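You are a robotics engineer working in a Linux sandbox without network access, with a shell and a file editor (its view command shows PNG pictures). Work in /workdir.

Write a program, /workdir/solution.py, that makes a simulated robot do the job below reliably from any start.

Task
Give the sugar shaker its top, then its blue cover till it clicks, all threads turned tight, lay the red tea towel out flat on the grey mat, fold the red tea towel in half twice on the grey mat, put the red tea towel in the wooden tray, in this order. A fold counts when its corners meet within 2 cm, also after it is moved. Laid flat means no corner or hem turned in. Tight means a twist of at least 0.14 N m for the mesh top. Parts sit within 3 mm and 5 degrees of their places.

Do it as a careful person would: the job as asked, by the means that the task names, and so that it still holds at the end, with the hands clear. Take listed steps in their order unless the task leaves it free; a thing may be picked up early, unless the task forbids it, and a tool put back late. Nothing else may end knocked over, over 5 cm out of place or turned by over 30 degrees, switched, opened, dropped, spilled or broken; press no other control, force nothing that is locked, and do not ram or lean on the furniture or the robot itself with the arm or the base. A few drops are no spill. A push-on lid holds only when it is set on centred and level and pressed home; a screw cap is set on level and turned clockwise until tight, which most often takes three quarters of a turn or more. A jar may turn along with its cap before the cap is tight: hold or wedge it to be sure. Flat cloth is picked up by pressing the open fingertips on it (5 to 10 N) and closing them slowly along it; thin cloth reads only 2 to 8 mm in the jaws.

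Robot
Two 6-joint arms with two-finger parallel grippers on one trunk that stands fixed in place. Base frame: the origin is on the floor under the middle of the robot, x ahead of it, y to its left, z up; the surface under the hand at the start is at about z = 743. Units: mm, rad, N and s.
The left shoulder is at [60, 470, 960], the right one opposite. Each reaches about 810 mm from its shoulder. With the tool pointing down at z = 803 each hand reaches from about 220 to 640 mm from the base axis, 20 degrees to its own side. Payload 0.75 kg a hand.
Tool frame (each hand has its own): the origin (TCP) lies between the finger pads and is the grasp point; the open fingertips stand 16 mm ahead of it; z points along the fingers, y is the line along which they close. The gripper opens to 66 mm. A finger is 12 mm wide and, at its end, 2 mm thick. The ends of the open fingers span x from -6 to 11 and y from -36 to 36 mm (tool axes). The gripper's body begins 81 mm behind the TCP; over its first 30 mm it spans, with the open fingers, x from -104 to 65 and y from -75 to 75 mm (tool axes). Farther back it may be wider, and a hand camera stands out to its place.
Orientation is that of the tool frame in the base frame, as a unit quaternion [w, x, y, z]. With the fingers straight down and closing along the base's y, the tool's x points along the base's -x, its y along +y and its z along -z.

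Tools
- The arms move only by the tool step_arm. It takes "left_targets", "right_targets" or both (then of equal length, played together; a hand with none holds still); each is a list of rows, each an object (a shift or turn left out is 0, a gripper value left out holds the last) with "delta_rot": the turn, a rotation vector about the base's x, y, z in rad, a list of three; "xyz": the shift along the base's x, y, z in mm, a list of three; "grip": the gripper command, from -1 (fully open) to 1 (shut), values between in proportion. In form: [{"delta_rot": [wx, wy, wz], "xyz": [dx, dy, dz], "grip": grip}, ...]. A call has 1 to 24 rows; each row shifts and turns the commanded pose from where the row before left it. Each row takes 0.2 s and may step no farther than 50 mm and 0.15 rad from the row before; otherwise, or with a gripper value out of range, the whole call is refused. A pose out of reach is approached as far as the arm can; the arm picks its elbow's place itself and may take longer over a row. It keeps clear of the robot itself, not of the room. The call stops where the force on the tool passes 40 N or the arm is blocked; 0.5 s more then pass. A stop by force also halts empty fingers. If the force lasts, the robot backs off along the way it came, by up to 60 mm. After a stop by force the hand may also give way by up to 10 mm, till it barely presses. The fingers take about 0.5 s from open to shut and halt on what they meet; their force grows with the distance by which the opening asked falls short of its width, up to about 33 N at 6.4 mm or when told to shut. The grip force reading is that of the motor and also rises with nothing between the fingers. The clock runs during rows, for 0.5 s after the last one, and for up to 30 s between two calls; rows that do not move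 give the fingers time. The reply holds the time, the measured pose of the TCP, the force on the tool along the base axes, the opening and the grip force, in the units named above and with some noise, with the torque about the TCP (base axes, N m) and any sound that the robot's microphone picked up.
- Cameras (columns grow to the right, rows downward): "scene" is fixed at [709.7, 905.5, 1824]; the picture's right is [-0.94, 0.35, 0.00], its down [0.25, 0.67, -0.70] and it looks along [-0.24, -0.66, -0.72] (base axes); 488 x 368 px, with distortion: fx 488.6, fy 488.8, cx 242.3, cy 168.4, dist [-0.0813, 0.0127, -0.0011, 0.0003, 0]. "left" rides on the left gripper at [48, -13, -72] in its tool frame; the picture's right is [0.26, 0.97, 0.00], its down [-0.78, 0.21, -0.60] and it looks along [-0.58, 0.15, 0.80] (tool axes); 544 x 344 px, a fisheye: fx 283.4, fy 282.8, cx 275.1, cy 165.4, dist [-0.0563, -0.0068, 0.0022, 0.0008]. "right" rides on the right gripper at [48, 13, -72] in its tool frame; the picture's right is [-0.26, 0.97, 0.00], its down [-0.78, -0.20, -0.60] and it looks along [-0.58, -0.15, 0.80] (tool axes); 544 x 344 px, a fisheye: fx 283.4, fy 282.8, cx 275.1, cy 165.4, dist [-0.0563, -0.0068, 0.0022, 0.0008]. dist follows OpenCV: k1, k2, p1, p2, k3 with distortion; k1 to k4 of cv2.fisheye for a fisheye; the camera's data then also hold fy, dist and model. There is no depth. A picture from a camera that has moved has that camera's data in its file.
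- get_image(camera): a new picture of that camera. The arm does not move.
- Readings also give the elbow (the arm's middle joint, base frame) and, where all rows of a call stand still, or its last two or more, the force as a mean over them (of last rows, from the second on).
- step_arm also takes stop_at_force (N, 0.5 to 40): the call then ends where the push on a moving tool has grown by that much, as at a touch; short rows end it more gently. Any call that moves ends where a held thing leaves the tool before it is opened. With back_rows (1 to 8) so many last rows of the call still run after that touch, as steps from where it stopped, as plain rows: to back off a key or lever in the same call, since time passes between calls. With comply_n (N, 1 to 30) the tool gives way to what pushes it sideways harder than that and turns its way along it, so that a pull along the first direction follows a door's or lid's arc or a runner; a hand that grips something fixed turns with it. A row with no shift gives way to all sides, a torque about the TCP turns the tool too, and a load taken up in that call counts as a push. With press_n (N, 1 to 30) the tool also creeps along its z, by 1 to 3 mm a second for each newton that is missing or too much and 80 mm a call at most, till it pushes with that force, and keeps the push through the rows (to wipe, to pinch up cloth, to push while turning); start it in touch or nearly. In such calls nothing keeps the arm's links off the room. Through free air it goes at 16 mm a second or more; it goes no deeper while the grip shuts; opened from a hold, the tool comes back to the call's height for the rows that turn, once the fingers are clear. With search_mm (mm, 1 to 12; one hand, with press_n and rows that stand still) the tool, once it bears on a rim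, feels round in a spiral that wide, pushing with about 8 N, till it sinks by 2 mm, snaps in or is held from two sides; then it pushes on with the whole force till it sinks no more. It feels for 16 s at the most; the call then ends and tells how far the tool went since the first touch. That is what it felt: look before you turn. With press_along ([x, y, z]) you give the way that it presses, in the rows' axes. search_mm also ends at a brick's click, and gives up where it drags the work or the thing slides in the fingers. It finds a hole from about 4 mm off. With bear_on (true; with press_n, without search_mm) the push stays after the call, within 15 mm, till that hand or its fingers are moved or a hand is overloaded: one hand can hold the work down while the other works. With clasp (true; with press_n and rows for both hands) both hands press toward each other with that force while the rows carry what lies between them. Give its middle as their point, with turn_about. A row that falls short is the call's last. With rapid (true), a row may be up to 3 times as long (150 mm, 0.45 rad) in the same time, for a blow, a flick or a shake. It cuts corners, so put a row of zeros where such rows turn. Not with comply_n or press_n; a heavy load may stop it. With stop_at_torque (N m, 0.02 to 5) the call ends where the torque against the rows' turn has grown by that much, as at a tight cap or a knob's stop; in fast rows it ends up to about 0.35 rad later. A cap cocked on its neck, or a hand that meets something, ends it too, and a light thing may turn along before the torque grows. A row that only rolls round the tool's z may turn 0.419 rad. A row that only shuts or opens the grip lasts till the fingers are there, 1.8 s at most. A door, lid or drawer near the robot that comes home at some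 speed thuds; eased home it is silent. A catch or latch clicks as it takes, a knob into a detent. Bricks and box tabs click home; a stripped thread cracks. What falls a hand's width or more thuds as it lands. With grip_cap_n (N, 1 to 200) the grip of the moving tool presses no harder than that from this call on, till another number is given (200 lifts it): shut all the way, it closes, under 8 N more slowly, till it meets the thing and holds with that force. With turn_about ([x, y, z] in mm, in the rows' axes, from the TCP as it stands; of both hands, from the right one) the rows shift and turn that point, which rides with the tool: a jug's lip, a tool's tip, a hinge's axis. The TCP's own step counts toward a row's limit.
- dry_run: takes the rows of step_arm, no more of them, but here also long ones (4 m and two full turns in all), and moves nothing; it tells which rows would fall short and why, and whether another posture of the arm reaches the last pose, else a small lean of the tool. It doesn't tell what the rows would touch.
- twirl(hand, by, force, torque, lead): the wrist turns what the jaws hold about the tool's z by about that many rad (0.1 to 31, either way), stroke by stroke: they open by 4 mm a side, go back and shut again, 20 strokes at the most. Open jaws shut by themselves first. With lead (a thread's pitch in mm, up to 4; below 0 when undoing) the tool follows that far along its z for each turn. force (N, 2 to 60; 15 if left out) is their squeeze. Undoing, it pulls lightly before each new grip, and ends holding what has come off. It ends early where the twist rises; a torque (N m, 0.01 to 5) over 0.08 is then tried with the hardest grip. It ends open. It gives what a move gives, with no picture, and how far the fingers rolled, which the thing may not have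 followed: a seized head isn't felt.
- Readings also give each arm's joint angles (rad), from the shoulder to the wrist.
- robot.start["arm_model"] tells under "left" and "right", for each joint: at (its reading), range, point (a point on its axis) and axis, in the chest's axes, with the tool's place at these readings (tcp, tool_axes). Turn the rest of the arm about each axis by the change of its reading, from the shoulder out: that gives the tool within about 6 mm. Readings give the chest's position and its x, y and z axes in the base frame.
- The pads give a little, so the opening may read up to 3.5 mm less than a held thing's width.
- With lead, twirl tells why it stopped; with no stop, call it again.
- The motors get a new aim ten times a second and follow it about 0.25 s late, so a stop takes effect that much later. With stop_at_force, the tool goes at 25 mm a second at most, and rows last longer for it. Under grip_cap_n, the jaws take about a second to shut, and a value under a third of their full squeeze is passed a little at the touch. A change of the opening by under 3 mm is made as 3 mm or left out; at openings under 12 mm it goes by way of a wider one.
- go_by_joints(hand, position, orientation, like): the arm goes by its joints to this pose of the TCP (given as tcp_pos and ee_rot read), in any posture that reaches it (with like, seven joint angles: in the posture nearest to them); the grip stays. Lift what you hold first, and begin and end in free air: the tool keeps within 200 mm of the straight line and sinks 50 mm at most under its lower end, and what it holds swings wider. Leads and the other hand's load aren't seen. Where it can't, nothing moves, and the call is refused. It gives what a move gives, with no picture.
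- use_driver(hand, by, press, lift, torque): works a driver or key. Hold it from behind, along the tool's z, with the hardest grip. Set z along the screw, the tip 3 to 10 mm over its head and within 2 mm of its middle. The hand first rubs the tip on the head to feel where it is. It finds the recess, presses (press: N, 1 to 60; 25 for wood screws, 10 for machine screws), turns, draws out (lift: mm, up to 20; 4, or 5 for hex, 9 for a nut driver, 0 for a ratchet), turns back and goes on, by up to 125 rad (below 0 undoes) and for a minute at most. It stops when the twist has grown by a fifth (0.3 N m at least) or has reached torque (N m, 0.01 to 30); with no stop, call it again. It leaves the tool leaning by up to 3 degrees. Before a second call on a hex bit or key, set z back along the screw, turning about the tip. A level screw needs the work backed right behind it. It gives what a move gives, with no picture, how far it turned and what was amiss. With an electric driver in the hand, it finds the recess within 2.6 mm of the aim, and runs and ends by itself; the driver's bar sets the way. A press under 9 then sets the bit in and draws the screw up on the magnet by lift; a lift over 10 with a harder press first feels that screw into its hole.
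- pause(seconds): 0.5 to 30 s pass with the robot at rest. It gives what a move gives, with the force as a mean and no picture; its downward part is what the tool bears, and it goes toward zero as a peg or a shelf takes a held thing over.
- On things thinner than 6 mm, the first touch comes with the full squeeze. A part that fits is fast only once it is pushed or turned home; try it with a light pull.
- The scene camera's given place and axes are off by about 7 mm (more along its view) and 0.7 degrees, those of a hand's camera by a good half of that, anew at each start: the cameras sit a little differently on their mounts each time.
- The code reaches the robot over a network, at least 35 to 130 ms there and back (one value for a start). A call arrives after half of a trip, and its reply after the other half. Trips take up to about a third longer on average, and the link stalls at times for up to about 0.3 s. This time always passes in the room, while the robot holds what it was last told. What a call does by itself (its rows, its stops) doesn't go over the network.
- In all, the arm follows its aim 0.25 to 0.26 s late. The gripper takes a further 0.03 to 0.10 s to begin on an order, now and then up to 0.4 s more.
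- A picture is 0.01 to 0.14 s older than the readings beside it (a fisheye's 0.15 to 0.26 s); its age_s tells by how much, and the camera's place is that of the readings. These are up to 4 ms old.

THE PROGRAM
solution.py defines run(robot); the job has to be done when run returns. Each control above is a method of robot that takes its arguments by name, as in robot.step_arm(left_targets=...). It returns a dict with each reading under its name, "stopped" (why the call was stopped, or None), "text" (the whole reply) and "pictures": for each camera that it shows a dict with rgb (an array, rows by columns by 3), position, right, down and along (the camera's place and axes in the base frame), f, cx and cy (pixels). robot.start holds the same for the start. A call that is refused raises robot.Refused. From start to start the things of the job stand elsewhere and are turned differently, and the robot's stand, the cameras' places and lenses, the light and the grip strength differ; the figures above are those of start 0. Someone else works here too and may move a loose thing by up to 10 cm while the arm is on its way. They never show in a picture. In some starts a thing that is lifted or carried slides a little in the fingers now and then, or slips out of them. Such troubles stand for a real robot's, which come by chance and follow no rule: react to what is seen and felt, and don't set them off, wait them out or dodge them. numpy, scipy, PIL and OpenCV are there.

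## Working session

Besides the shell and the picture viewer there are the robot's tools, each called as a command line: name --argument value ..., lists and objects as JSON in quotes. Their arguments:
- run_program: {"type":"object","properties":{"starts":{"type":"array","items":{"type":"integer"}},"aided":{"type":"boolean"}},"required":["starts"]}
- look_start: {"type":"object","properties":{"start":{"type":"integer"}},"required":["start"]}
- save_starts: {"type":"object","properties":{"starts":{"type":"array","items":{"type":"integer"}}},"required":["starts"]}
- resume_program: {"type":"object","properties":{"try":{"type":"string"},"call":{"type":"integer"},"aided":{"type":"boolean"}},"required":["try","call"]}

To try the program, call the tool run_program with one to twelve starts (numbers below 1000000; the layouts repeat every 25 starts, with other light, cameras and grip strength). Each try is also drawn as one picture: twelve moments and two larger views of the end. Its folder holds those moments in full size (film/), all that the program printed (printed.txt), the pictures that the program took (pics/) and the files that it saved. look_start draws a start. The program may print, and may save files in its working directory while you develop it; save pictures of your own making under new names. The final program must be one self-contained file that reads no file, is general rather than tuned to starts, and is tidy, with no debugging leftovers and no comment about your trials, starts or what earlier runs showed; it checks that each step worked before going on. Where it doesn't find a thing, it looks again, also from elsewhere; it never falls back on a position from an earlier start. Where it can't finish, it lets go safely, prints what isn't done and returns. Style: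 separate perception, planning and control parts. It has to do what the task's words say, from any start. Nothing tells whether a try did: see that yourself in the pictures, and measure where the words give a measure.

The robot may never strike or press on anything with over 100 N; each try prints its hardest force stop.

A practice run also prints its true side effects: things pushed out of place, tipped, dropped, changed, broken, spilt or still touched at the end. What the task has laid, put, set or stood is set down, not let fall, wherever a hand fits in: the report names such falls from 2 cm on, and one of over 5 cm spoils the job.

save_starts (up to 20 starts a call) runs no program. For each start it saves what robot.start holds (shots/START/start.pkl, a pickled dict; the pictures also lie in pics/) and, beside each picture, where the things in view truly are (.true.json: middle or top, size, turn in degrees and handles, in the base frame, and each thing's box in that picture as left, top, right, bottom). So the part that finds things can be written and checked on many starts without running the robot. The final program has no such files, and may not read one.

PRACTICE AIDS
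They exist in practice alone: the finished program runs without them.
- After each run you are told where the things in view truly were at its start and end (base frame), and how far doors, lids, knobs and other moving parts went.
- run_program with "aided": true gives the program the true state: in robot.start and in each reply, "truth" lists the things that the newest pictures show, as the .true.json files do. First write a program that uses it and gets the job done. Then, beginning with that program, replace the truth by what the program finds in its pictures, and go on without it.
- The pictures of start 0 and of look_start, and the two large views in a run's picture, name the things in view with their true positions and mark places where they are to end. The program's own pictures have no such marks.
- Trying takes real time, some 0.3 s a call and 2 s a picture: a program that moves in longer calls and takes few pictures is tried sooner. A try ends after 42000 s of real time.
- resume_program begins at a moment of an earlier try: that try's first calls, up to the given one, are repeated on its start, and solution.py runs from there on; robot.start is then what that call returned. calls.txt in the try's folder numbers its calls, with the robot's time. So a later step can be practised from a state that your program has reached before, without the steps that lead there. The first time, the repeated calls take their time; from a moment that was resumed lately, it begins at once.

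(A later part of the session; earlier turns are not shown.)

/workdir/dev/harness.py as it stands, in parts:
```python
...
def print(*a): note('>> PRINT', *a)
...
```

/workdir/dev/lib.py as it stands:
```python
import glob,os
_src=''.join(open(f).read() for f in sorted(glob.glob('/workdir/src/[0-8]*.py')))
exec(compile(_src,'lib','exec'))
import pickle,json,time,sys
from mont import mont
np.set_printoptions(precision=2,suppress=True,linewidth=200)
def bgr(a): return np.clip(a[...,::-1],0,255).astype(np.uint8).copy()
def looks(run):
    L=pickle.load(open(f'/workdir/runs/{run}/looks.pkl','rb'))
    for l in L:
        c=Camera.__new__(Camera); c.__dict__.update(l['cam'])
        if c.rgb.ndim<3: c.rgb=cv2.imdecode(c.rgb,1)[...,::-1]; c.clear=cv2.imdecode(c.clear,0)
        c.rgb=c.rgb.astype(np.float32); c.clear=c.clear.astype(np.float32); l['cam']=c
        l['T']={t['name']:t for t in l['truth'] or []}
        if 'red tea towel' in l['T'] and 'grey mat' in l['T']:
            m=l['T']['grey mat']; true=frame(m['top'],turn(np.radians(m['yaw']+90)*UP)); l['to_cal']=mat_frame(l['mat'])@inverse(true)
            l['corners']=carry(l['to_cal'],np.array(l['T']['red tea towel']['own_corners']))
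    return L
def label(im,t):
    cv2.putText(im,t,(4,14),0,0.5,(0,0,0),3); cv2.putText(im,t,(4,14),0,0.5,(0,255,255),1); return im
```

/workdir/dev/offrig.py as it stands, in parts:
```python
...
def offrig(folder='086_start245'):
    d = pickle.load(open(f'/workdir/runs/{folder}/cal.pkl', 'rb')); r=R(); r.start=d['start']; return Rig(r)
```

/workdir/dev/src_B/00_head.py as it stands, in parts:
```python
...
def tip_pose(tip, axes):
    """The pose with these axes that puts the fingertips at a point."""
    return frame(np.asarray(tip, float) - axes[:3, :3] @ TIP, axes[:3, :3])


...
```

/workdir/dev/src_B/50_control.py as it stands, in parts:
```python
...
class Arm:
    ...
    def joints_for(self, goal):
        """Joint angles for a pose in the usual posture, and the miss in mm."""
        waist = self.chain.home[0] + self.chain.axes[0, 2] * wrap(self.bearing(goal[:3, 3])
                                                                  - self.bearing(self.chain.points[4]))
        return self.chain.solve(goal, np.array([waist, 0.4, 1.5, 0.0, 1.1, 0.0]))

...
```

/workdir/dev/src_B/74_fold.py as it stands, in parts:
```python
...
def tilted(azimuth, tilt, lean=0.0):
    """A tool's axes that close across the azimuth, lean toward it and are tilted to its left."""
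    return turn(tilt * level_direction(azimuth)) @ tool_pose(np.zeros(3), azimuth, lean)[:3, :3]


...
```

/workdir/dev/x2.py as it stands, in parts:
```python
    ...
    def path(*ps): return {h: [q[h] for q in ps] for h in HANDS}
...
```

View /workdir/view/a.png

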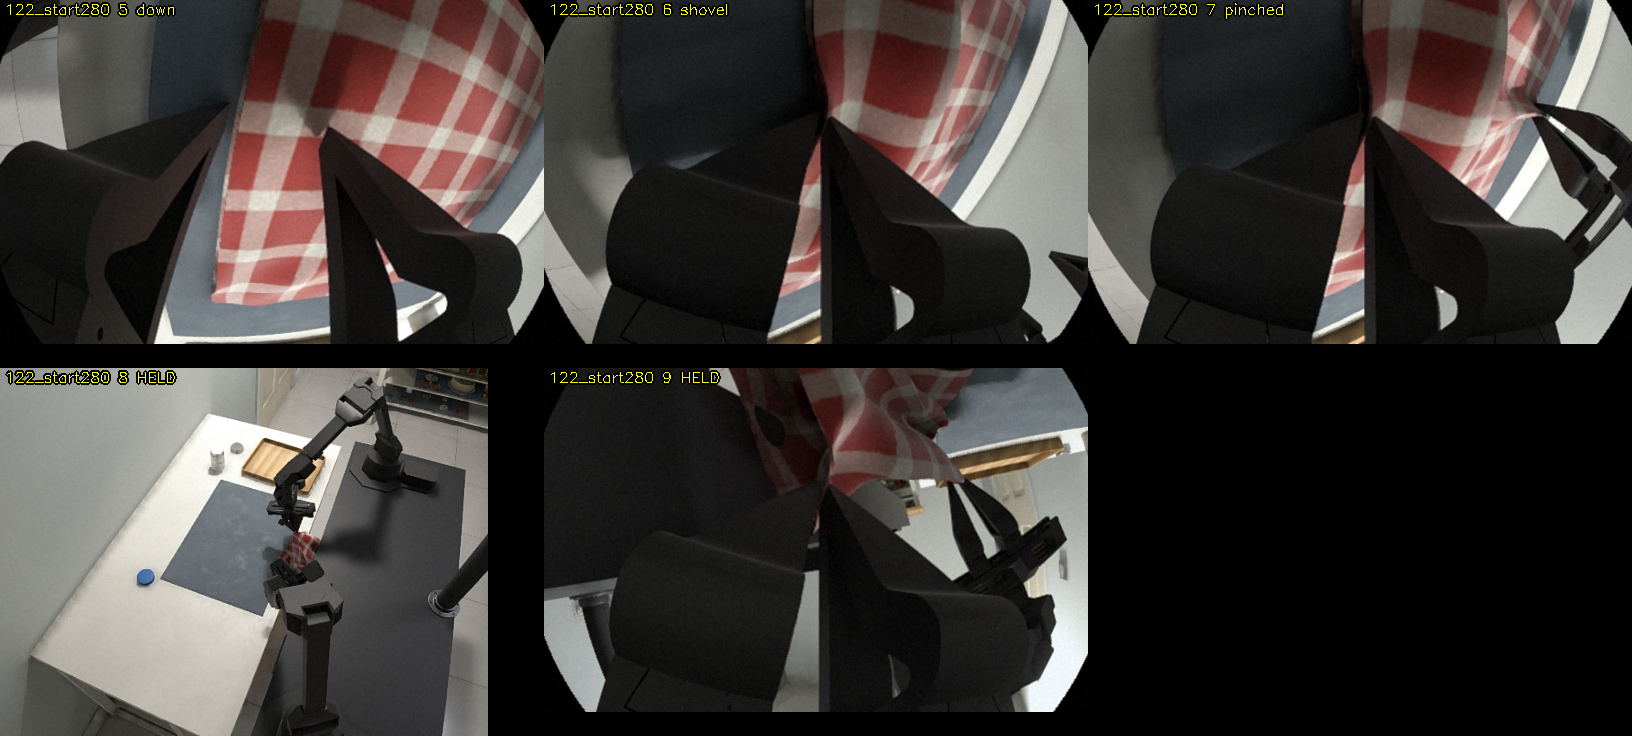

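```bash
cd /workdir && awk -F'[][ ]' '$2>=32 && $2<=45' runs/122_start280/log.txt | cut -c1-520
```

```text
[32 275s] look 7 left pinched can [658, -365, 781] y-97 t0 | top [626, -484, 750] y-113 t0 | cover [661, 194, 746] y-85 t0 | towel own [[318, -193, 745], [313, 80, 748], [314, 89, 744], [317, -190, 744]] top 768.0 open 0.46
[32 275s] >> REL pinched [310, 81, 748] [[1, 9, -4], [4, -270, -4], [5, -273, -3]] s 282.0 [(2.6, 24), (4.3, 18)]
[33 281s]    . step_arm  [24, 24] 22.9s l p[195.8, 56.5, 931.2] F[-4.0, 5.6, 0.0] M[-0.07, -0.13, 0.08] w1.7 g24.1 r p[205.8, -110.3, 924.1] F[4.5, 7.2, -1.0] M[-0.14, 0.02, 0.05] w4.0 g16.6 
[34 283s]    . step_arm  [18, 18] 9.8s l p[195.6, 59.1, 831.8] F[1.7, -2.8, 2.3] M[0.12, -0.13, -0.04] w1.7 g24.7 r p[203.7, -115.3, 826.0] F[1.5, 2.4, 2.2] M[-0.13, 0.07, 0.07] w4.0 g16.2 left hand out of reach, approached as far as the arm can: row 9 (row 9: the arm would meet the robot's body; short by 7.0 mm and 0.07 rad) 
[35 284s]    . step_arm  [18, 18] 2.9s l p[195.6, 59.0, 831.8] F[1.4, -1.9, 2.1] M[0.11, -0.13, 0.0] w1.7 g24.1 r p[214.8, -118.9, 821.0] F[-4.0, -5.6, 0.7] M[0.12, -0.08, -0.04] w4.0 g16.2 left hand out of reach, approached as far as the arm can: row 1 (row 1: the arm would meet the robot's body; short by 14.0 mm and 0.035 rad) 
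[36 285s]    . step_arm  [24, 24] 3.4s l p[195.6, 59.0, 831.8] F[1.3, -0.6, 3.0] M[0.12, -0.15, -0.02] w1.7 g23.5 r p[224.3, -118.4, 819.6] F[-3.9, -4.2, 1.8] M[0.07, -0.05, -0.02] w4.0 g16.2 left hand out of reach, approached as far as the arm can: row 1 (row 1: the arm would meet the robot's body; short by 10.0 mm and 0.017 rad) 
[37 286s]    . step_arm  [3, 3] 2.5s l p[195.6, 59.1, 831.8] F[1.0, -1.5, 1.5] M[0.11, -0.15, -0.04] w1.7 g23.9 r p[232.1, -117.1, 817.1] F[-4.2, -5.7, 1.1] M[0.19, -0.09, -0.04] w4.0 g16.3 left hand out of reach, approached as far as the arm can: row 1 (row 1: the arm would meet the robot's body; short by 9.0 mm and 0.017 rad) 
[38 287s]    . step_arm  [24, 24] 3.1s l p[195.6, 59.1, 831.8] F[0.4, -2.1, 1.7] M[0.13, -0.12, -0.03] w1.7 g24.2 r p[240.7, -117.5, 816.3] F[-4.2, -5.3, 1.2] M[0.12, -0.1, -0.07] w4.0 g16.1 left hand out of reach, approached as far as the arm can: row 1 (row 1: the arm would meet the robot's body; short by 10.0 mm and 0.017 rad) 
[39 288s]    . step_arm  [3, 3] 2.6s l p[195.6, 59.1, 831.8] F[0.3, -2.0, 2.1] M[0.09, -0.11, -0.01] w1.7 g23.8 r p[249.2, -118.5, 814.6] F[-5.6, -6.6, 0.8] M[0.15, -0.07, -0.08] w4.0 g15.9 left hand out of reach, approached as far as the arm can: row 1 (row 1: the arm would meet the robot's body; short by 10.0 mm and 0.017 rad) 
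[40 289s]    . step_arm  [24, 24] 2.9s l p[195.6, 59.1, 831.8] F[0.4, -1.4, 2.9] M[0.1, -0.12, 0.0] w1.7 g24.1 r p[258.4, -118.9, 815.0] F[-5.1, -6.2, 0.9] M[0.13, -0.08, -0.04] w4.0 g16.4 left hand out of reach, approached as far as the arm can: row 1 (row 1: the arm would meet the robot's body; short by 9.0 mm and 0.017 rad) 
[41 289s]    . step_arm  [3, 3] 2.4s l p[195.6, 59.1, 831.8] F[0.9, -1.7, 2.7] M[0.12, -0.14, -0.01] w1.7 g24.2 r p[265.5, -118.1, 812.9] F[-5.0, -5.8, 1.0] M[0.15, -0.11, -0.03] w4.0 g16.2 left hand out of reach, approached as far as the arm can: row 1 (row 1: the arm would meet the robot's body; short by 10.0 mm and 0.017 rad) 
[41 289s] >> LAID 1.7/4.0
[42 289s] look 8 scene HELD can [658, -365, 781] y-97 t0 | top [626, -484, 750] y-113 t0 | cover [661, 194, 746] y-85 t0 | towel own [[175, 66, 712], [191, 38, 695], [296, -32, 745], [213, -127, 692]] top 833.0 open 0.18
[43 289s] look 9 left HELD can [658, -365, 781] y-97 t0 | top [626, -484, 750] y-113 t0 | cover [661, 194, 746] y-85 t0 | towel own [[175, 65, 712], [191, 38, 695], [296, -32, 745], [213, -127, 692]] top 833.0 open 0.18
[43 289s] >> REL HELD [188, 39, 695] [[105, -70, 50], [22, -165, -3], [-16, 27, 17]] s 196.7 [(1.7, 24), (4.0, 16)]
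[44 291s]    . step_arm  [3, 3] 5.2s l p[199.6, 59.6, 832.5] F[4.2, -1.9, 5.0] M[0.08, 0.05, -0.05] w38.9 g0.1 r p[266.4, -118.0, 813.1] F[-5.4, -5.0, 0.2] M[0.13, -0.13, -0.04] w39.9 g0.0 
[45 295s]    . step_arm  [17, 17] 9.9s l p[428.2, 65.9, 829.1] F[-7.8, 5.3, 1.6] M[-0.01, -0.07, 0.13] w39.9 g0.1 r p[439.8, -116.2, 837.1] F[-10.5, -7.6, 1.2] M[0.06, -0.17, -0.03] w39.9 g0.1 
```

```bash
cd /workdir/dev && head -20 v70.py; cat offrig.py
```

```text
from offrig import *
import lib
rig = offrig()
def lean(p): return round(float(np.arccos(min(1,-p[2,2]))),2)
out=[]
_l=Arm.leaned
def leaned(self,tip,axes):
    p=_l(self,tip,axes); g=pose_gap(p,frame([0,0,0],axes[:3,:3]))[1]
    if g>0.11: out.append(f'{self.hand[0]}{np.round(tip).astype(int)[[0,2]]}:{g:.2f}')
    j=self.joints_for(p)[0]
    if abs(j[5])>2.5: out.append(f'j5 {j[5]:.1f}')
    return p
Arm.leaned=leaned
def move(goals,*a,**k):
    g={h:(v if isinstance(v,list) else [v]) for h,v in goals.items()}
    for p,q in zip(g['left'],g['right']):
        if hand_gap(p,q)<0: out.append(f'gap{hand_gap(p,q):.0f}')
rig.move=rig.settle=move; rig.hold_still=lambda *a,**k:0
lib.carry_cloth=lambda rig,g,*a,**k: move(g)
lib.pinch_evenly=lambda rig,poses,o: out.append([lean(p) for p in poses.values()]) or True
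from lib import *
class R: pass
def offrig(folder='086_start245'):
    d = pickle.load(open(f'/workdir/runs/{folder}/cal.pkl', 'rb')); r=R(); r.start=d['start']; return Rig(r)
```

```bash
cd /workdir/dev && cat > /tmp/t.py <<'EOF'
import sys; sys.path.insert(0,'/workdir/dev')
from offrig import *
rig=offrig(); a=rig.arms['left']
print([j['range'] for j in rig.robot.start['arm_model']['left']['joints']] if 'joints' in rig.robot.start['arm_model']['left'] else rig.robot.start['arm_model']['left'].keys())
for t in (0.2,0.4,0.6):
  for sk in (0,0.2):
    p=tip_pose([305,-54,744], tilted(np.pi/2-sk,-t)); j,m=a.joints_for(p); print(t,sk,j.round(2).tolist(),m)
EOF
python3 /tmp/t.py
```

```text
dict_keys(['at', 'range', 'point', 'axis', 'slides', 'tcp', 'tool_axes'])
0.2 0 [1.2, 0.99, 0.99, -0.21, 1.09, 2.86] 0.0009599929795257871
0.2 0.2 [1.19, 0.96, 1.05, -0.2, 1.03, 2.65] 0.012793048844436628
0.4 0 [1.27, 0.96, 1.1, -0.46, 1.01, 3.05] 3.5711446793510544
0.4 0.2 [1.26, 0.91, 1.21, -0.46, 0.87, 2.9] 0.003508390710793802
0.6 0 [1.34, 0.97, 1.16, -0.72, 0.99, 3.05] 50.5289484070116
0.6 0.2 [1.32, 0.9, 1.31, -0.78, 0.81, 3.05] 30.738880792172626
```

```bash
cd /workdir && cp dev/src_v15/*.py src/ && ls runs/086_start245 && grep -l STRIP dev/*.py; grep '>>' runs/086_start245/log.txt | cut -c1-260 | tail -32; cat src/65_shaker.py
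```

```text
cal.pkl
calls.txt
film
film.png
log.txt
looks.pkl
pics
printed.txt
solution.py
dev/foldstat.py
dev/stripstat.py
dev/x7.py
dev/x8.py
[996 1567s] >> < catch_lowest_corner span 463 l:w1.4 tip[ 389    1 1309] c3@20 r:w1.8 tip[322  -3 869] c1@26
[1000 1578s] >> < flaps {'left': 0.12, 'right': 0.31}
[1004 1583s] >> < flaps {'left': 0.2, 'right': 0.36}
[1013 1594s] >> < pinch True aim [array([459,  53, 745])] lean [0.0] l:w2.5 tip[454  37 745] c2@22 r:w1.8 tip[ 290 -221  762] c1@24
[1021 1612s] >> < lay_by_hem 1
[1029 1620s] >> SURVEY miss 10 dent 10 [2, 1, 12, 3] [[265.0, 263.0], [413.0, 411.0]] TRUE [[300, -264, 748], [566, -261, 745], [575, 151, 744], [304, 140, 758]] [266, 413, 272, 405] top 760.0 open 0.99 spread 499.0
[1042 1653s] >> < draw_over_edges 
[1049 1658s] >> SURVEY miss 7 dent 6 [4, 0, 11, 1] [[268.0, 277.0], [407.0, 412.0]] TRUE [[297, -269, 748], [574, -264, 744], [574, 144, 744], [301, 134, 758]] [277, 409, 274, 404] top 758.0 open 1.0 spread 498.4
[1055 1669s] >> < stretch_diagonal 
[1062 1675s] >> SURVEY miss 8 dent 6 [2, 0, 12, 1] [[273.0, 282.0], [413.0, 399.0]] TRUE [[293, -261, 747], [576, -271, 744], [566, 142, 744], [295, 138, 757]] [283, 414, 271, 400] top 757.0 open 0.98 spread 497.0
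[1075 1708s] >> < draw_over_edges 
[1082 1714s] >> SURVEY miss 6 dent 7 [3, 1, 12, 2] [[274.0, 274.0], [411.0, 403.0]] TRUE [[305, -277, 747], [580, -272, 744], [561, 139, 744], [288, 124, 757]] [275, 413, 274, 403] top 757.0 open 0.98 spread 493.0
[1088 1724s] >> < stretch_diagonal 
[1095 1730s] >> SURVEY miss 8 dent 6 [2, 0, 12, 3] [[273.0, 282.0], [416.0, 404.0]] TRUE [[297, -276, 745], [580, -265, 744], [566, 150, 744], [294, 126, 758]] [283, 416, 274, 403] top 758.0 open 0.99 spread 505.1
[1108 1763s] >> < draw_over_edges 
[1115 1769s] >> SURVEY miss 7 dent 6 [2, 1, 10, 3] [[270.0, 282.0], [414.0, 411.0]] TRUE [[297, -284, 747], [579, -274, 744], [567, 139, 744], [294, 121, 758]] [282, 414, 274, 406] top 758.0 open 0.99 spread 503.1
[1122 1779s] >> < pinch True aim [array([555, 107, 745]), array([ 566, -244,  745])] lean [0.2, 0.0] l:w2.5 tip[560  90 746] c2@20 r:w2.5 tip[ 569 -226  746] c1@20
[1130 1797s] >> < lay_by_hem 1
[1137 1803s] >> SURVEY miss 32 dent 25 [0, 0, 12, 3] [[274.0, 275.0], [354.0, 406.0]] TRUE [[286, -254, 748], [562, -250, 745], [552, 115, 744], [308, 151, 757]] [276, 366, 247, 406] top 770.0 open 0.95 spread 475.3
[1150 1837s] >> < draw_over_edges 
[1157 1842s] >> SURVEY miss 9 dent 10 [3, 1, 12, 1] [[271.0, 268.0], [407.0, 404.0]] TRUE [[280, -266, 747], [548, -275, 745], [573, 131, 745], [302, 136, 758]] [268, 408, 271, 404] top 759.0 open 0.98 spread 494.3
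[1163 1853s] >> < stretch_diagonal 
[1170 1858s] >> SURVEY miss 7 dent 5 [4, 0, 12, 1] [[271.0, 286.0], [409.0, 401.0]] TRUE [[273, -257, 747], [558, -277, 746], [566, 134, 745], [296, 143, 757]] [286, 412, 270, 402] top 757.0 open 0.99 spread 495.6
[1183 1892s] >> < draw_over_edges 
[1190 1897s] >> SURVEY miss 5 dent 4 [4, 0, 12, 2] [[272.0, 279.0], [409.0, 404.0]] TRUE [[283, -270, 748], [562, -278, 746], [564, 131, 745], [292, 133, 757]] [279, 410, 272, 404] top 757.0 open 0.98 spread 492.4
[1196 1907s] >> < stretch_diagonal 
[1203 1913s] >> SURVEY miss 11 dent 8 [2, 0, 12, 2] [[272.0, 285.0], [413.0, 402.0]] TRUE [[282, -268, 745], [566, -268, 746], [572, 145, 745], [301, 133, 757]] [284, 414, 272, 402] top 757.0 open 0.99 spread 505.7
[1216 1947s] >> < draw_over_edges 
[1223 1952s] >> SURVEY miss 8 dent 7 [4, 1, 12, 1] [[275.0, 278.0], [411.0, 406.0]] TRUE [[281, -276, 746], [558, -279, 746], [575, 132, 745], [301, 128, 757]] [277, 412, 274, 405] top 757.0 open 0.98 spread 503.8
[1231 1964s] >> < pinch True aim [array([562,  99, 745]), array([ 547, -248,  745])] lean [0.25, 0.0] l:w2.5 tip[568  82 746] c2@19 r:w2.5 tip[ 550 -229  746] c1@19
[1241 1989s] >> < lay_by_hem 1
[1248 1994s] >> SURVEY miss 27 dent 25 [-2, 0, 12, 0] [[274.0, 277.0], [365.0, 407.0]] TRUE [[288, -257, 748], [564, -255, 746], [560, 92, 744], [307, 149, 757]] [276, 348, 259, 407] top 769.0 open 0.95 spread 479.4

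# ======================================================================================
# Planning: finding and moving the shaker's parts
# ======================================================================================

def carrying_height(part):
    """Low, yet so high that a part that slips falls clear of the fingers and is not dragged over."""
    return max(30.0, part.grip_depth + 15) * UP


def foot_at(rig, part, point):
    """The place of the part's foot when it stands at this point of the table or the mat."""
    local = carry(inverse(mat_frame(rig.calibration.mat)), at_height(point, 0))
    return at_height(point, part.level + (MAT_Z if np.all(np.abs(local[:2]) < MAT_SIZE / 2 + 10) else TABLE_Z))


def search_targets(rig, parts, hints):
    """Where to look for a part: the hints, what the scene camera suggests, then the rest of the table."""
    yield from hints
    retire(rig, HANDS)
    scene = rig.look("scene")
    for pair in zip(*(spot_part([scene], part, TABLE_AREA)[:2] for part in (TOP if parts[0] is CAN else parts[0], parts[0]))):
        yield from pair
    for x, y in itertools.product((660.0, 420.0), (-300.0, 300.0, -100.0, 100.0, -500.0, 500.0)):
        yield np.array([x, y, TABLE_Z])


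def find_part(rig, parts, hints):
    """Looks for one of the parts; gives which it is and the place of its foot."""
    searched = []
    for target in search_targets(rig, parts, hints):
        if any(length((target - done)[:2]) < 90 for done in searched):
            continue
        for _ in range(2):
            hand = nearest_hand(rig, target)
            if rig.arms[hand].distance(target) > 830:
                break
            searched.append(target)
            retire(rig, [other(hand)])
            rise(rig, [hand], 890.0)
            match = match_parts([look_down(rig, {hand: target}, 270.0, swing)[0] for swing in (-0.25, 0.25)], parts, target)
            if match is None:
                break
            part, target, sure = match
            if sure:
                return part, foot_at(rig, part, target)
    raise Failure(f"the {parts[0].name} was not found")


def measure_part(cameras, part, foot, spread=(4, 4, 1.5)):
    pose, score = fit_part(cameras, part, foot, spread)
    if score < GOOD_FIT:
        raise Failure(f"the {part.name} is not where it was")
    return pose


def grasp_pose(part, foot, axes):
    """The fingers on both sides of a part, their ends its grip depth below its top."""
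    axes = axes[:3, :3]
    pad, lowest = axes @ [min(5.0, 0.5 + 15 * abs(axes[2, 0])), 0.0, 9.0], (axes @ [10.0, 0.0, 15.5])[2]
    return frame(at_height(foot - pad, foot[2] + part.height - part.grip_depth - lowest), axes)


def holds_part(arm):
    return 50.0 < arm.opening < 58.0


def seat_in_hand(rig, hand, part, seat):
    """The place of a held part's foot in the tool's frame, measured anew, and its tilt."""
    if not holds_part(rig.arms[hand]):
        raise Failure(f"the {part.name} slipped out of the fingers")
    camera, tool = rig.look(hand, hide_arms=False), rig.arms[hand].pose
    pose = measure_part([camera], part, carry(tool, seat), (4, 4, 5, 0.04, 0.04))
    return carry(inverse(tool), pose[:3, 3]), np.arccos(pose[2, 2])


def close_on_part(rig, hand, part, foot, axes):
    """Centres the open fingers on the part between them and shuts them; gives its foot in the tool's frame."""
    arm = rig.arms[hand]
    foot = at_height(measure_part([rig.look(hand)], part, foot)[:3, 3], foot[2])
    if pose_gap(arm.pose, grasp_pose(part, foot, axes))[0] > 2.0:
        rig.settle({hand: grasp_pose(part, foot, axes)}, tolerance=2.0, speed=50.0)
    seat = carry(inverse(arm.pose), foot) * [1, 0, 1]
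    rig.hold_still([hand], [SHUT, None])
    if not holds_part(arm):
        raise Failure(f"the fingers missed the {part.name}")
    return seat


def grip_part(rig, hand, part, foot, axes, roll=0.0):
    """Takes hold of a part after close looks; gives the place of its foot in the tool's frame."""
    back = -axes[:3, 2]
    clear = part.grip_depth / back[2]
    rig.move({hand: shifted(grasp_pose(part, foot, axes), (clear + 70) * back)}, grip=OPEN, speed=240.0)
    if roll:
        rig.roll(hand, roll)
        axes = axes[:3, :3] @ turn(roll * UP)
    rig.move({hand: shifted(grasp_pose(part, foot, axes), (clear + 14) * back)}, speed=120.0, rest=3)
    foot = at_height(measure_part([rig.look(hand)], part, foot)[:3, 3], foot[2])
    pose = grasp_pose(part, foot, axes)
    if rig.settle({hand: shifted(pose, (clear + 8) * back)}, speed=60.0) < 7:
        rig.move({hand: pose}, speed=60.0, rest=2)
    if pose_gap(rig.arms[hand].pose, pose)[0] > 7:
        raise Failure(f"the fingers did not get round the {part.name}")
    return close_on_part(rig, hand, part, foot, axes)


def holding(axes, seat, foot):
    """The pose with these axes that brings a held part's foot to a place."""
    return frame(foot - axes[:3, :3] @ seat, axes[:3, :3])


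def carry_part(rig, hand, part, route, **options):
    rig.move({hand: route}, **options)
    if not holds_part(rig.arms[hand]):
        raise Failure(f"the {part.name} slipped out of the fingers")


def release_part(rig, hand, part):
    arm = rig.arms[hand]
    rig.hold_still([hand], [OPEN])
    back = -arm.pose[:3, 2]
    rig.move({hand: shifted(arm.pose, (part.grip_depth / back[2] + 20) * back)}, speed=100.0, rest=2)


def set_down(rig, hand, part, seat, foot):
    axes = rig.arms[hand].pose
    rig.move({hand: holding(axes, seat, foot + 8 * UP)}, speed=80.0, rest=1)
    rig.move({hand: holding(axes, seat, foot - 1.5 * UP)}, speed=40.0, rest=2)
    release_part(rig, hand, part)


def carrying_route(rig, arm, part, foot, goal):
    """Three places, round what lies beside the mat, and the tool's axes at them, with the least lean that reaches them all."""
    near, far = sorted((foot, goal), key=lambda place: place[0])
    mat = rig.calibration.mat
    corner = np.array([min(far[0], mat[0] + 160), mat[1] + SIDE[arm.hand] * 205, max(near[2], far[2])])
    if (far[1] - corner[1]) * (near[1] - corner[1]) > 0:
        corner = (near + far) / 2
    for lean in np.arange(0.0, 1.15, 0.05):
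        ends = [arm.bearing(near) + SIDE[arm.hand] * 0.7 * (lean > 0.5), arm.bearing(far)]
        route = [(place, tool_pose(np.zeros(3), azimuth, lean))
                 for place, azimuth in zip((near, corner, far), np.linspace(*ends, 3))]
        if all(arm.reaches(shifted(grasp_pose(part, *station), z * UP)) for station in route for z in (0, 45)):
            return route if near is foot else route[::-1]
    raise Failure(f"the {part.name} is out of reach")


def move_part(rig, part, foot, goal):
    """Carries a part low over the table and sets it down."""
    hand = nearest_hand(rig, max((foot, goal), key=lambda place: abs(place[1])))
    arm = rig.arms[hand]
    retire(rig, [other(hand)])
    rise(rig, [hand], 890.0)
    first, *route = carrying_route(rig, arm, part, foot, goal)
    seat = grip_part(rig, hand, part, *first)
    carry_part(rig, hand, part, shifted(arm.pose, carrying_height(part)), speed=100.0)
    carry_part(rig, hand, part, [holding(axes, seat, place + carrying_height(part)) for place, axes in route], speed=150.0, rest=3)
    set_down(rig, hand, part, seat_in_hand(rig, hand, part, seat)[0], goal)


def put_back(rig):
    """Lowers what a hand still holds onto whatever is under it, lets go and lifts the hands."""
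    for arm in sorted(rig.arms.values(), key=lambda arm: (holds_part(arm), -arm.pose[2, 2])):
        if holds_part(arm) and not holds_part(rig.arms[other(arm.hand)]):
            for _ in range(3):
                before = arm.position[2]
                rig.hold_still([arm.hand], [None] * 12, press_n=5.0, press_along=[0.0, 0.0, -1.0])
                if before - arm.position[2] < 4:
                    break
            rig.move({arm.hand: arm.pose})
        if arm.opening < FULL_OPENING - 3:
            rig.hold_still([arm.hand], [OPEN])
        if arm.position[2] < 890:
            rig.move({arm.hand: shifted(arm.pose, -60 * arm.pose[:3, 2])}, speed=100.0)
    rise(rig, HANDS, 900.0)


def stand_up(rig, cover, angle):
    """Stands the fallen shaker on the mat, or lays it there if the hand cannot get behind it; gives the place."""
    middle = cover - 38 * level_direction(angle)
    arm = rig.arms[nearest_hand(rig, middle)]
    hand, goal = arm.hand, staging_place(rig, arm.hand)
    start = tool_pose(middle, angle, -0.45)
    route = [tool_pose(goal + 53 * UP, arm.bearing(goal) - SIDE[hand] * swing, lean)
             for swing, lean in ((0.0, 0.0), (0.95, 0.2), (0.95, np.pi / 2 - 0.45))]
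    if not all(arm.reaches(shifted(start, shift)) for shift in (np.zeros(3), -75 * start[:3, 2])):
        azimuth = min(angle, angle + np.pi, key=lambda azimuth: abs(wrap(azimuth - arm.bearing(middle))))
        start = arm.leaned(middle - 8 * UP, tool_pose(middle, azimuth))
        route = [tip_pose(goal + 20 * UP, turn((arm.bearing(goal) + 0.6 - azimuth) * UP) @ start[:3, :3])]
    retire(rig, [other(hand)])
    rig.move({hand: [arm.leaned(middle + 110 * UP, axes) for axes in (upright(arm, middle), start)]}, grip=OPEN)
    rig.settle({hand: shifted(start, -55 * start[:3, 2])}, speed=100.0)
    rig.move({hand: start}, speed=60.0, rest=1)
    rig.hold_still([hand], [SHUT, None])
    for poses in (shifted(arm.pose, 45 * UP), [shifted(pose, 30 * UP) for pose in route], shifted(route[-1], 5 * UP)):
        carry_part(rig, hand, CAN, poses, speed=100.0)
    put_back(rig)
    return goal


def rescue_shaker(rig):
    """Lets go, and stands the covered shaker up again if it has fallen over near a hand."""
    put_back(rig)
    for target in [arm.position for arm in rig.arms.values() if abs(arm.position[1]) < 560]:
        for _ in range(5):
            cameras = look_twice(rig, nearest_hand(rig, target), target, 270.0)
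            fallen = None if match_parts(cameras, [COVER_ON_TOP], target) else spot_fallen_shaker(cameras)
            if fallen is None:
                break
            target = stand_up(rig, *fallen)


def persist(rig, step, tries, recover=put_back):
    """Runs a step, which is told how many tries have failed, until it works; a picture that defies measuring fails it too."""
    for count in range(tries):
        try:
            return step(count)
        except (Failure, ValueError, cv2.error) as failure:
            print("Setback:", failure)
            with contextlib.suppress(Failure):
                recover(rig)
            if count == tries - 1:
                raise Failure(failure) from failure


def fetch_part(rig, parts, goal, hints=()):
    """Finds one of the parts and stands it at the goal; gives which it is, its foot and where it was found."""
    found, hints = [], list(hints)

    def step(count):
        if count:
            hints[:0] = [arm.position for arm in rig.arms.values() if abs(arm.position[1]) < 560] + found[-1:]
        part, foot = find_part(rig, parts, hints)
        found.append(foot)
        if length((foot - goal)[:2]) > 12:
            move_part(rig, part, foot, foot_at(rig, part, goal))
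            foot = foot_at(rig, part, goal)
        return part, foot, found[0]

    return persist(rig, step, 5, rescue_shaker if COVER_ON_TOP in parts else put_back)


# ======================================================================================
# Planning: assembling the shaker
# ======================================================================================

WOUND_BACK = -2.75
TIGHT_TORQUE = 0.3
SCREWING_LIFT = 48.0
DRIFT_PER_NEWTON = 0.38


def work_place(rig):
    """A place on the mat that both hands reach from straight above."""
    return np.array([rig.calibration.mat[0] - MAT_SIZE[0] / 2 + 55, 0.0, MAT_Z])


def staging_place(rig, hand):
    mat = rig.calibration.mat
    return np.array([work_place(rig)[0] + 50, np.clip(SIDE[hand] * 150, mat[1] - 195, mat[1] + 195), MAT_Z])


def upright(arm, point):
    return tool_pose(np.zeros(3), arm.bearing(point))


def swung(arm, point):
    """The tool's axes after the whole arm has swung to a point, which leaves the wrist's roll as it is."""
    return turn((arm.bearing(point) - arm.bearing(arm.position)) * UP) @ arm.pose[:3, :3]


def return_part(rig, hand, part, seat, foot):
    """Takes a part that is held over the shaker back to where it stood."""
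    arm = rig.arms[hand]
    if holds_part(arm):
        high = MAT_Z + COVER_ON_TOP.level + 40
        places = at_height(carry(arm.pose, seat), high), at_height(foot, high), foot + carrying_height(part)
        rig.move({hand: [holding(swung(arm, place), seat, place) for place in places]}, speed=150.0)


def set_on(rig, hand, part, foot, base, base_foot, roll=0.0):
    """Takes a part from straight above and sets it centred on the base part; gives its foot in the tool's frame."""
    arm = rig.arms[hand]
    seat = grip_part(rig, hand, part, foot, upright(arm, foot), roll)
    axes, mouth = swung(arm, base_foot), base_foot + base.height * UP
    sideways = axes[:3, 1] * np.sign(axes[:3, 1] @ (foot - mouth))
    try:
        carry_part(rig, hand, part, holding(axes, seat, at_height(foot, mouth[2] + 30)), speed=150.0)
        cameras = []
        for side in (1, -1):
            carry_part(rig, hand, part, holding(axes, seat, mouth + 35 * UP + 68 * side * sideways - 8 * axes[:3, 0]),
                       speed=150.0, rest=3)
            cameras.append(rig.look(hand))
            cameras[-1].mask(carry(arm.pose, seat) + [32 * level_direction(angle) + z * UP for angle in np.arange(0, 6.2, 0.4)
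                                                      for z in (-3, part.height + 3)])
        mouth = measure_part(cameras, base, base_foot, (8, 8, 1.5))[:3, 3] + base.height * UP
        carry_part(rig, hand, part, holding(axes, seat, mouth + 25 * UP), speed=120.0, rest=3)
        seat, tilt = seat_in_hand(rig, hand, part, seat)
        if tilt > 0.14 or length(seat[:2]) > 5:
            raise Failure(f"the {part.name} slid in the fingers")
    except Failure:
        return_part(rig, hand, part, seat, foot)
        raise
    rig.settle({hand: holding(axes, seat, mouth + 8 * UP)}, tolerance=1.0, speed=60.0)
    rig.move({hand: holding(axes, seat, mouth - 4 * UP)}, speed=30.0)
    return seat


def steady_can(rig, helper, axis):
    """Takes the lifted can from the side; gives the poses by which the hand can leave again."""
    grip = frame(at_height(axis, MAT_Z + SCREWING_LIFT + 36), facing(helper, np.zeros(3), 1.5)[:3, :3])
    grip = shifted(grip, -4 * grip[:3, 2])
    ready = shifted(grip, -85 * grip[:3, 2])
    away = shifted(ready, [0, SIDE[helper] * 60, 110])
    rig.move({helper: [away, ready]}, grip=OPEN, speed=240.0)
    rig.settle({helper: shifted(grip, -50 * grip[:3, 2])}, tolerance=2.0, speed=100.0)
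    rig.move({helper: grip}, speed=80.0)
    rig.hold_still([helper], [SHUT, None])
    return [ready, away]


def screwing_stroke(rig, hand, seat):
    """Takes a new hold of the top and turns it; gives its foot in the tool's frame and whether it is tight."""
    arm = rig.arms[hand]
    foot, place = carry(arm.pose, seat), arm.position
    rig.hold_still([hand], [OPEN])
    rig.roll(hand, WOUND_BACK - arm.joints[5])
    rig.move({hand: frame(place, arm.pose[:3, :3])}, speed=50.0, rest=2)
    foot = measure_part([rig.look(hand, hide_arms=False)], TOP, foot, (3, 3, 5, 0.04, 0.04))[:3, 3]
    rig.settle({hand: grasp_pose(TOP, foot, upright(arm, foot)[:3, :3] @ turn(WOUND_BACK * UP))}, tolerance=2.0, speed=50.0)
    seat = carry(inverse(arm.pose), foot) * [1, 0, 1]
    rig.hold_still([hand], [SHUT, None])
    if not holds_part(arm):
        raise Failure("the fingers missed the mesh top")
    rig.roll(hand, -2 * WOUND_BACK, 0.15, stop_at_torque=TIGHT_TORQUE / 2)
    for _ in range(40):
        if arm.moment[2] > TIGHT_TORQUE or arm.joints[5] > -WOUND_BACK - 0.1:
            break
        rig.roll(hand, 0.03)
    return seat, arm.moment[2] > TIGHT_TORQUE


def screw_on_top(rig, base, foot, hints):
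    """Starts the top on the standing can, lifts both, and turns it tight while the other hand holds the can."""
    hand, helper = "right", "left"
    arm, staging = rig.arms[hand], staging_place(rig, hand)
    if base is CAN:
        seat = set_on(rig, hand, TOP, fetch_part(rig, [TOP], staging, hints)[1], CAN, foot, WOUND_BACK)
    else:
        retire(rig, [helper])
        seat = grip_part(rig, hand, TOP, foot, upright(arm, foot), WOUND_BACK)
    rig.hold_still([hand], [None] * 3, press_n=6.0)
    rig.roll(hand, -2 * WOUND_BACK, 0.25, press_n=6.0)
    carry_part(rig, hand, TOP, shifted(arm.pose, SCREWING_LIFT * UP), speed=80.0, rest=2)
    way_out = steady_can(rig, helper, carry(arm.pose, seat))
    caught, tight = holds_part(rig.arms[helper]), False
    for _ in range(3 * caught):
        seat, tight = screwing_stroke(rig, hand, seat)
        if tight:
            break
    rig.hold_still([helper], [OPEN])
    rig.move({helper: way_out})
    if not caught:
        return_part(rig, hand, TOP, seat, staging)
    if not tight:
        raise Failure("the mesh top did not screw tight")
    foot = foot_at(rig, TOP_ON_CAN, foot)
    set_down(rig, hand, TOP, seat_in_hand(rig, hand, TOP, seat)[0], foot)
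    pose = measure_part([rig.look(hand)], TOP, foot, (4, 4, 5, 0.04, 0.04))
    if pose[2, 3] > foot[2] + 4.5:
        raise Failure("the mesh top does not sit down on the can")
    return foot_at(rig, TOP_ON_CAN, pose[:3, 3])


def press_till_click(rig, hand, foot):
    """Presses the cover's middle with two fingertips, harder and harder, till it is heard to click."""
    arm, face = rig.arms[hand], foot + COVER.height * UP
    axes, outward = upright(arm, face), level_direction(arm.bearing(face))
    rig.settle({hand: tip_pose(face + 12 * UP, axes)}, grip=grip_for(30.0), speed=80.0)
    rig.move({hand: tip_pose(face - UP, axes)}, speed=40.0)
    for force in (10.0, 15.0, 20.0, 25.0, 30.0):
        rows = [{"xyz": (-DRIFT_PER_NEWTON * 5.0 / 2 * outward).tolist()}] * 2 + [{"xyz": [0.0, 0.0, 0.0]}] * 3
        rig.send({hand: rows}, press_n=force)
        if rig.clicked:
            break
    rig.move({hand: arm.pose})
    rig.move({hand: shifted(arm.pose, 25 * UP)}, speed=80.0)
    rig.hold_still([hand], [OPEN])


def click_on_cover(rig, base, foot):
    hand = "left"
    arm = rig.arms[hand]
    if base is TOP_ON_CAN:
        cover = fetch_part(rig, [COVER], staging_place(rig, hand))[1]
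        rig.clicked = False
        seat = set_on(rig, hand, COVER, cover, TOP, foot)
    else:
        retire(rig, [other(hand)])
        rig.clicked = False
        seat = grip_part(rig, hand, COVER_ON_TOP, foot, upright(arm, foot), 1.2)
    rig.hold_still([hand], [None] * 4, press_n=8.0)
    foot = foot_at(rig, COVER_ON_TOP, carry(arm.pose, seat))
    rig.move({hand: arm.pose})
    release_part(rig, hand, COVER)
    if not rig.clicked:
        foot = measure_part([rig.look(hand)], COVER, foot + UP, (4, 4, 5, 0.04, 0.04))[:3, 3]
        press_till_click(rig, hand, foot)
    if not rig.clicked:
        raise Failure("the blue cover did not click")
    return foot_at(rig, COVER_ON_TOP, foot)


def assemble_shaker(rig):
    """Assembles the shaker on the mat and stands it where its can was found."""
    place = work_place(rig)
    _, can, home = fetch_part(rig, [CAN], place)

    def shaker(parts, foot, count):
        """Its uppermost part and that part's foot; after a setback it is looked for and brought back."""
        return fetch_part(rig, parts, place, [place])[:2] if count else (parts[0], foot)

    try:
        top = persist(rig, lambda count: screw_on_top(rig, *shaker([CAN, TOP_ON_CAN], can, count),
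                                                      [staging_place(rig, "right")] * (count > 0) + [home]), 6)
        persist(rig, lambda count: click_on_cover(rig, *shaker([TOP_ON_CAN, COVER_ON_TOP], top, count)), 6)
    finally:
        fetch_part(rig, [COVER_ON_TOP, TOP_ON_CAN, CAN], home, [place])
```

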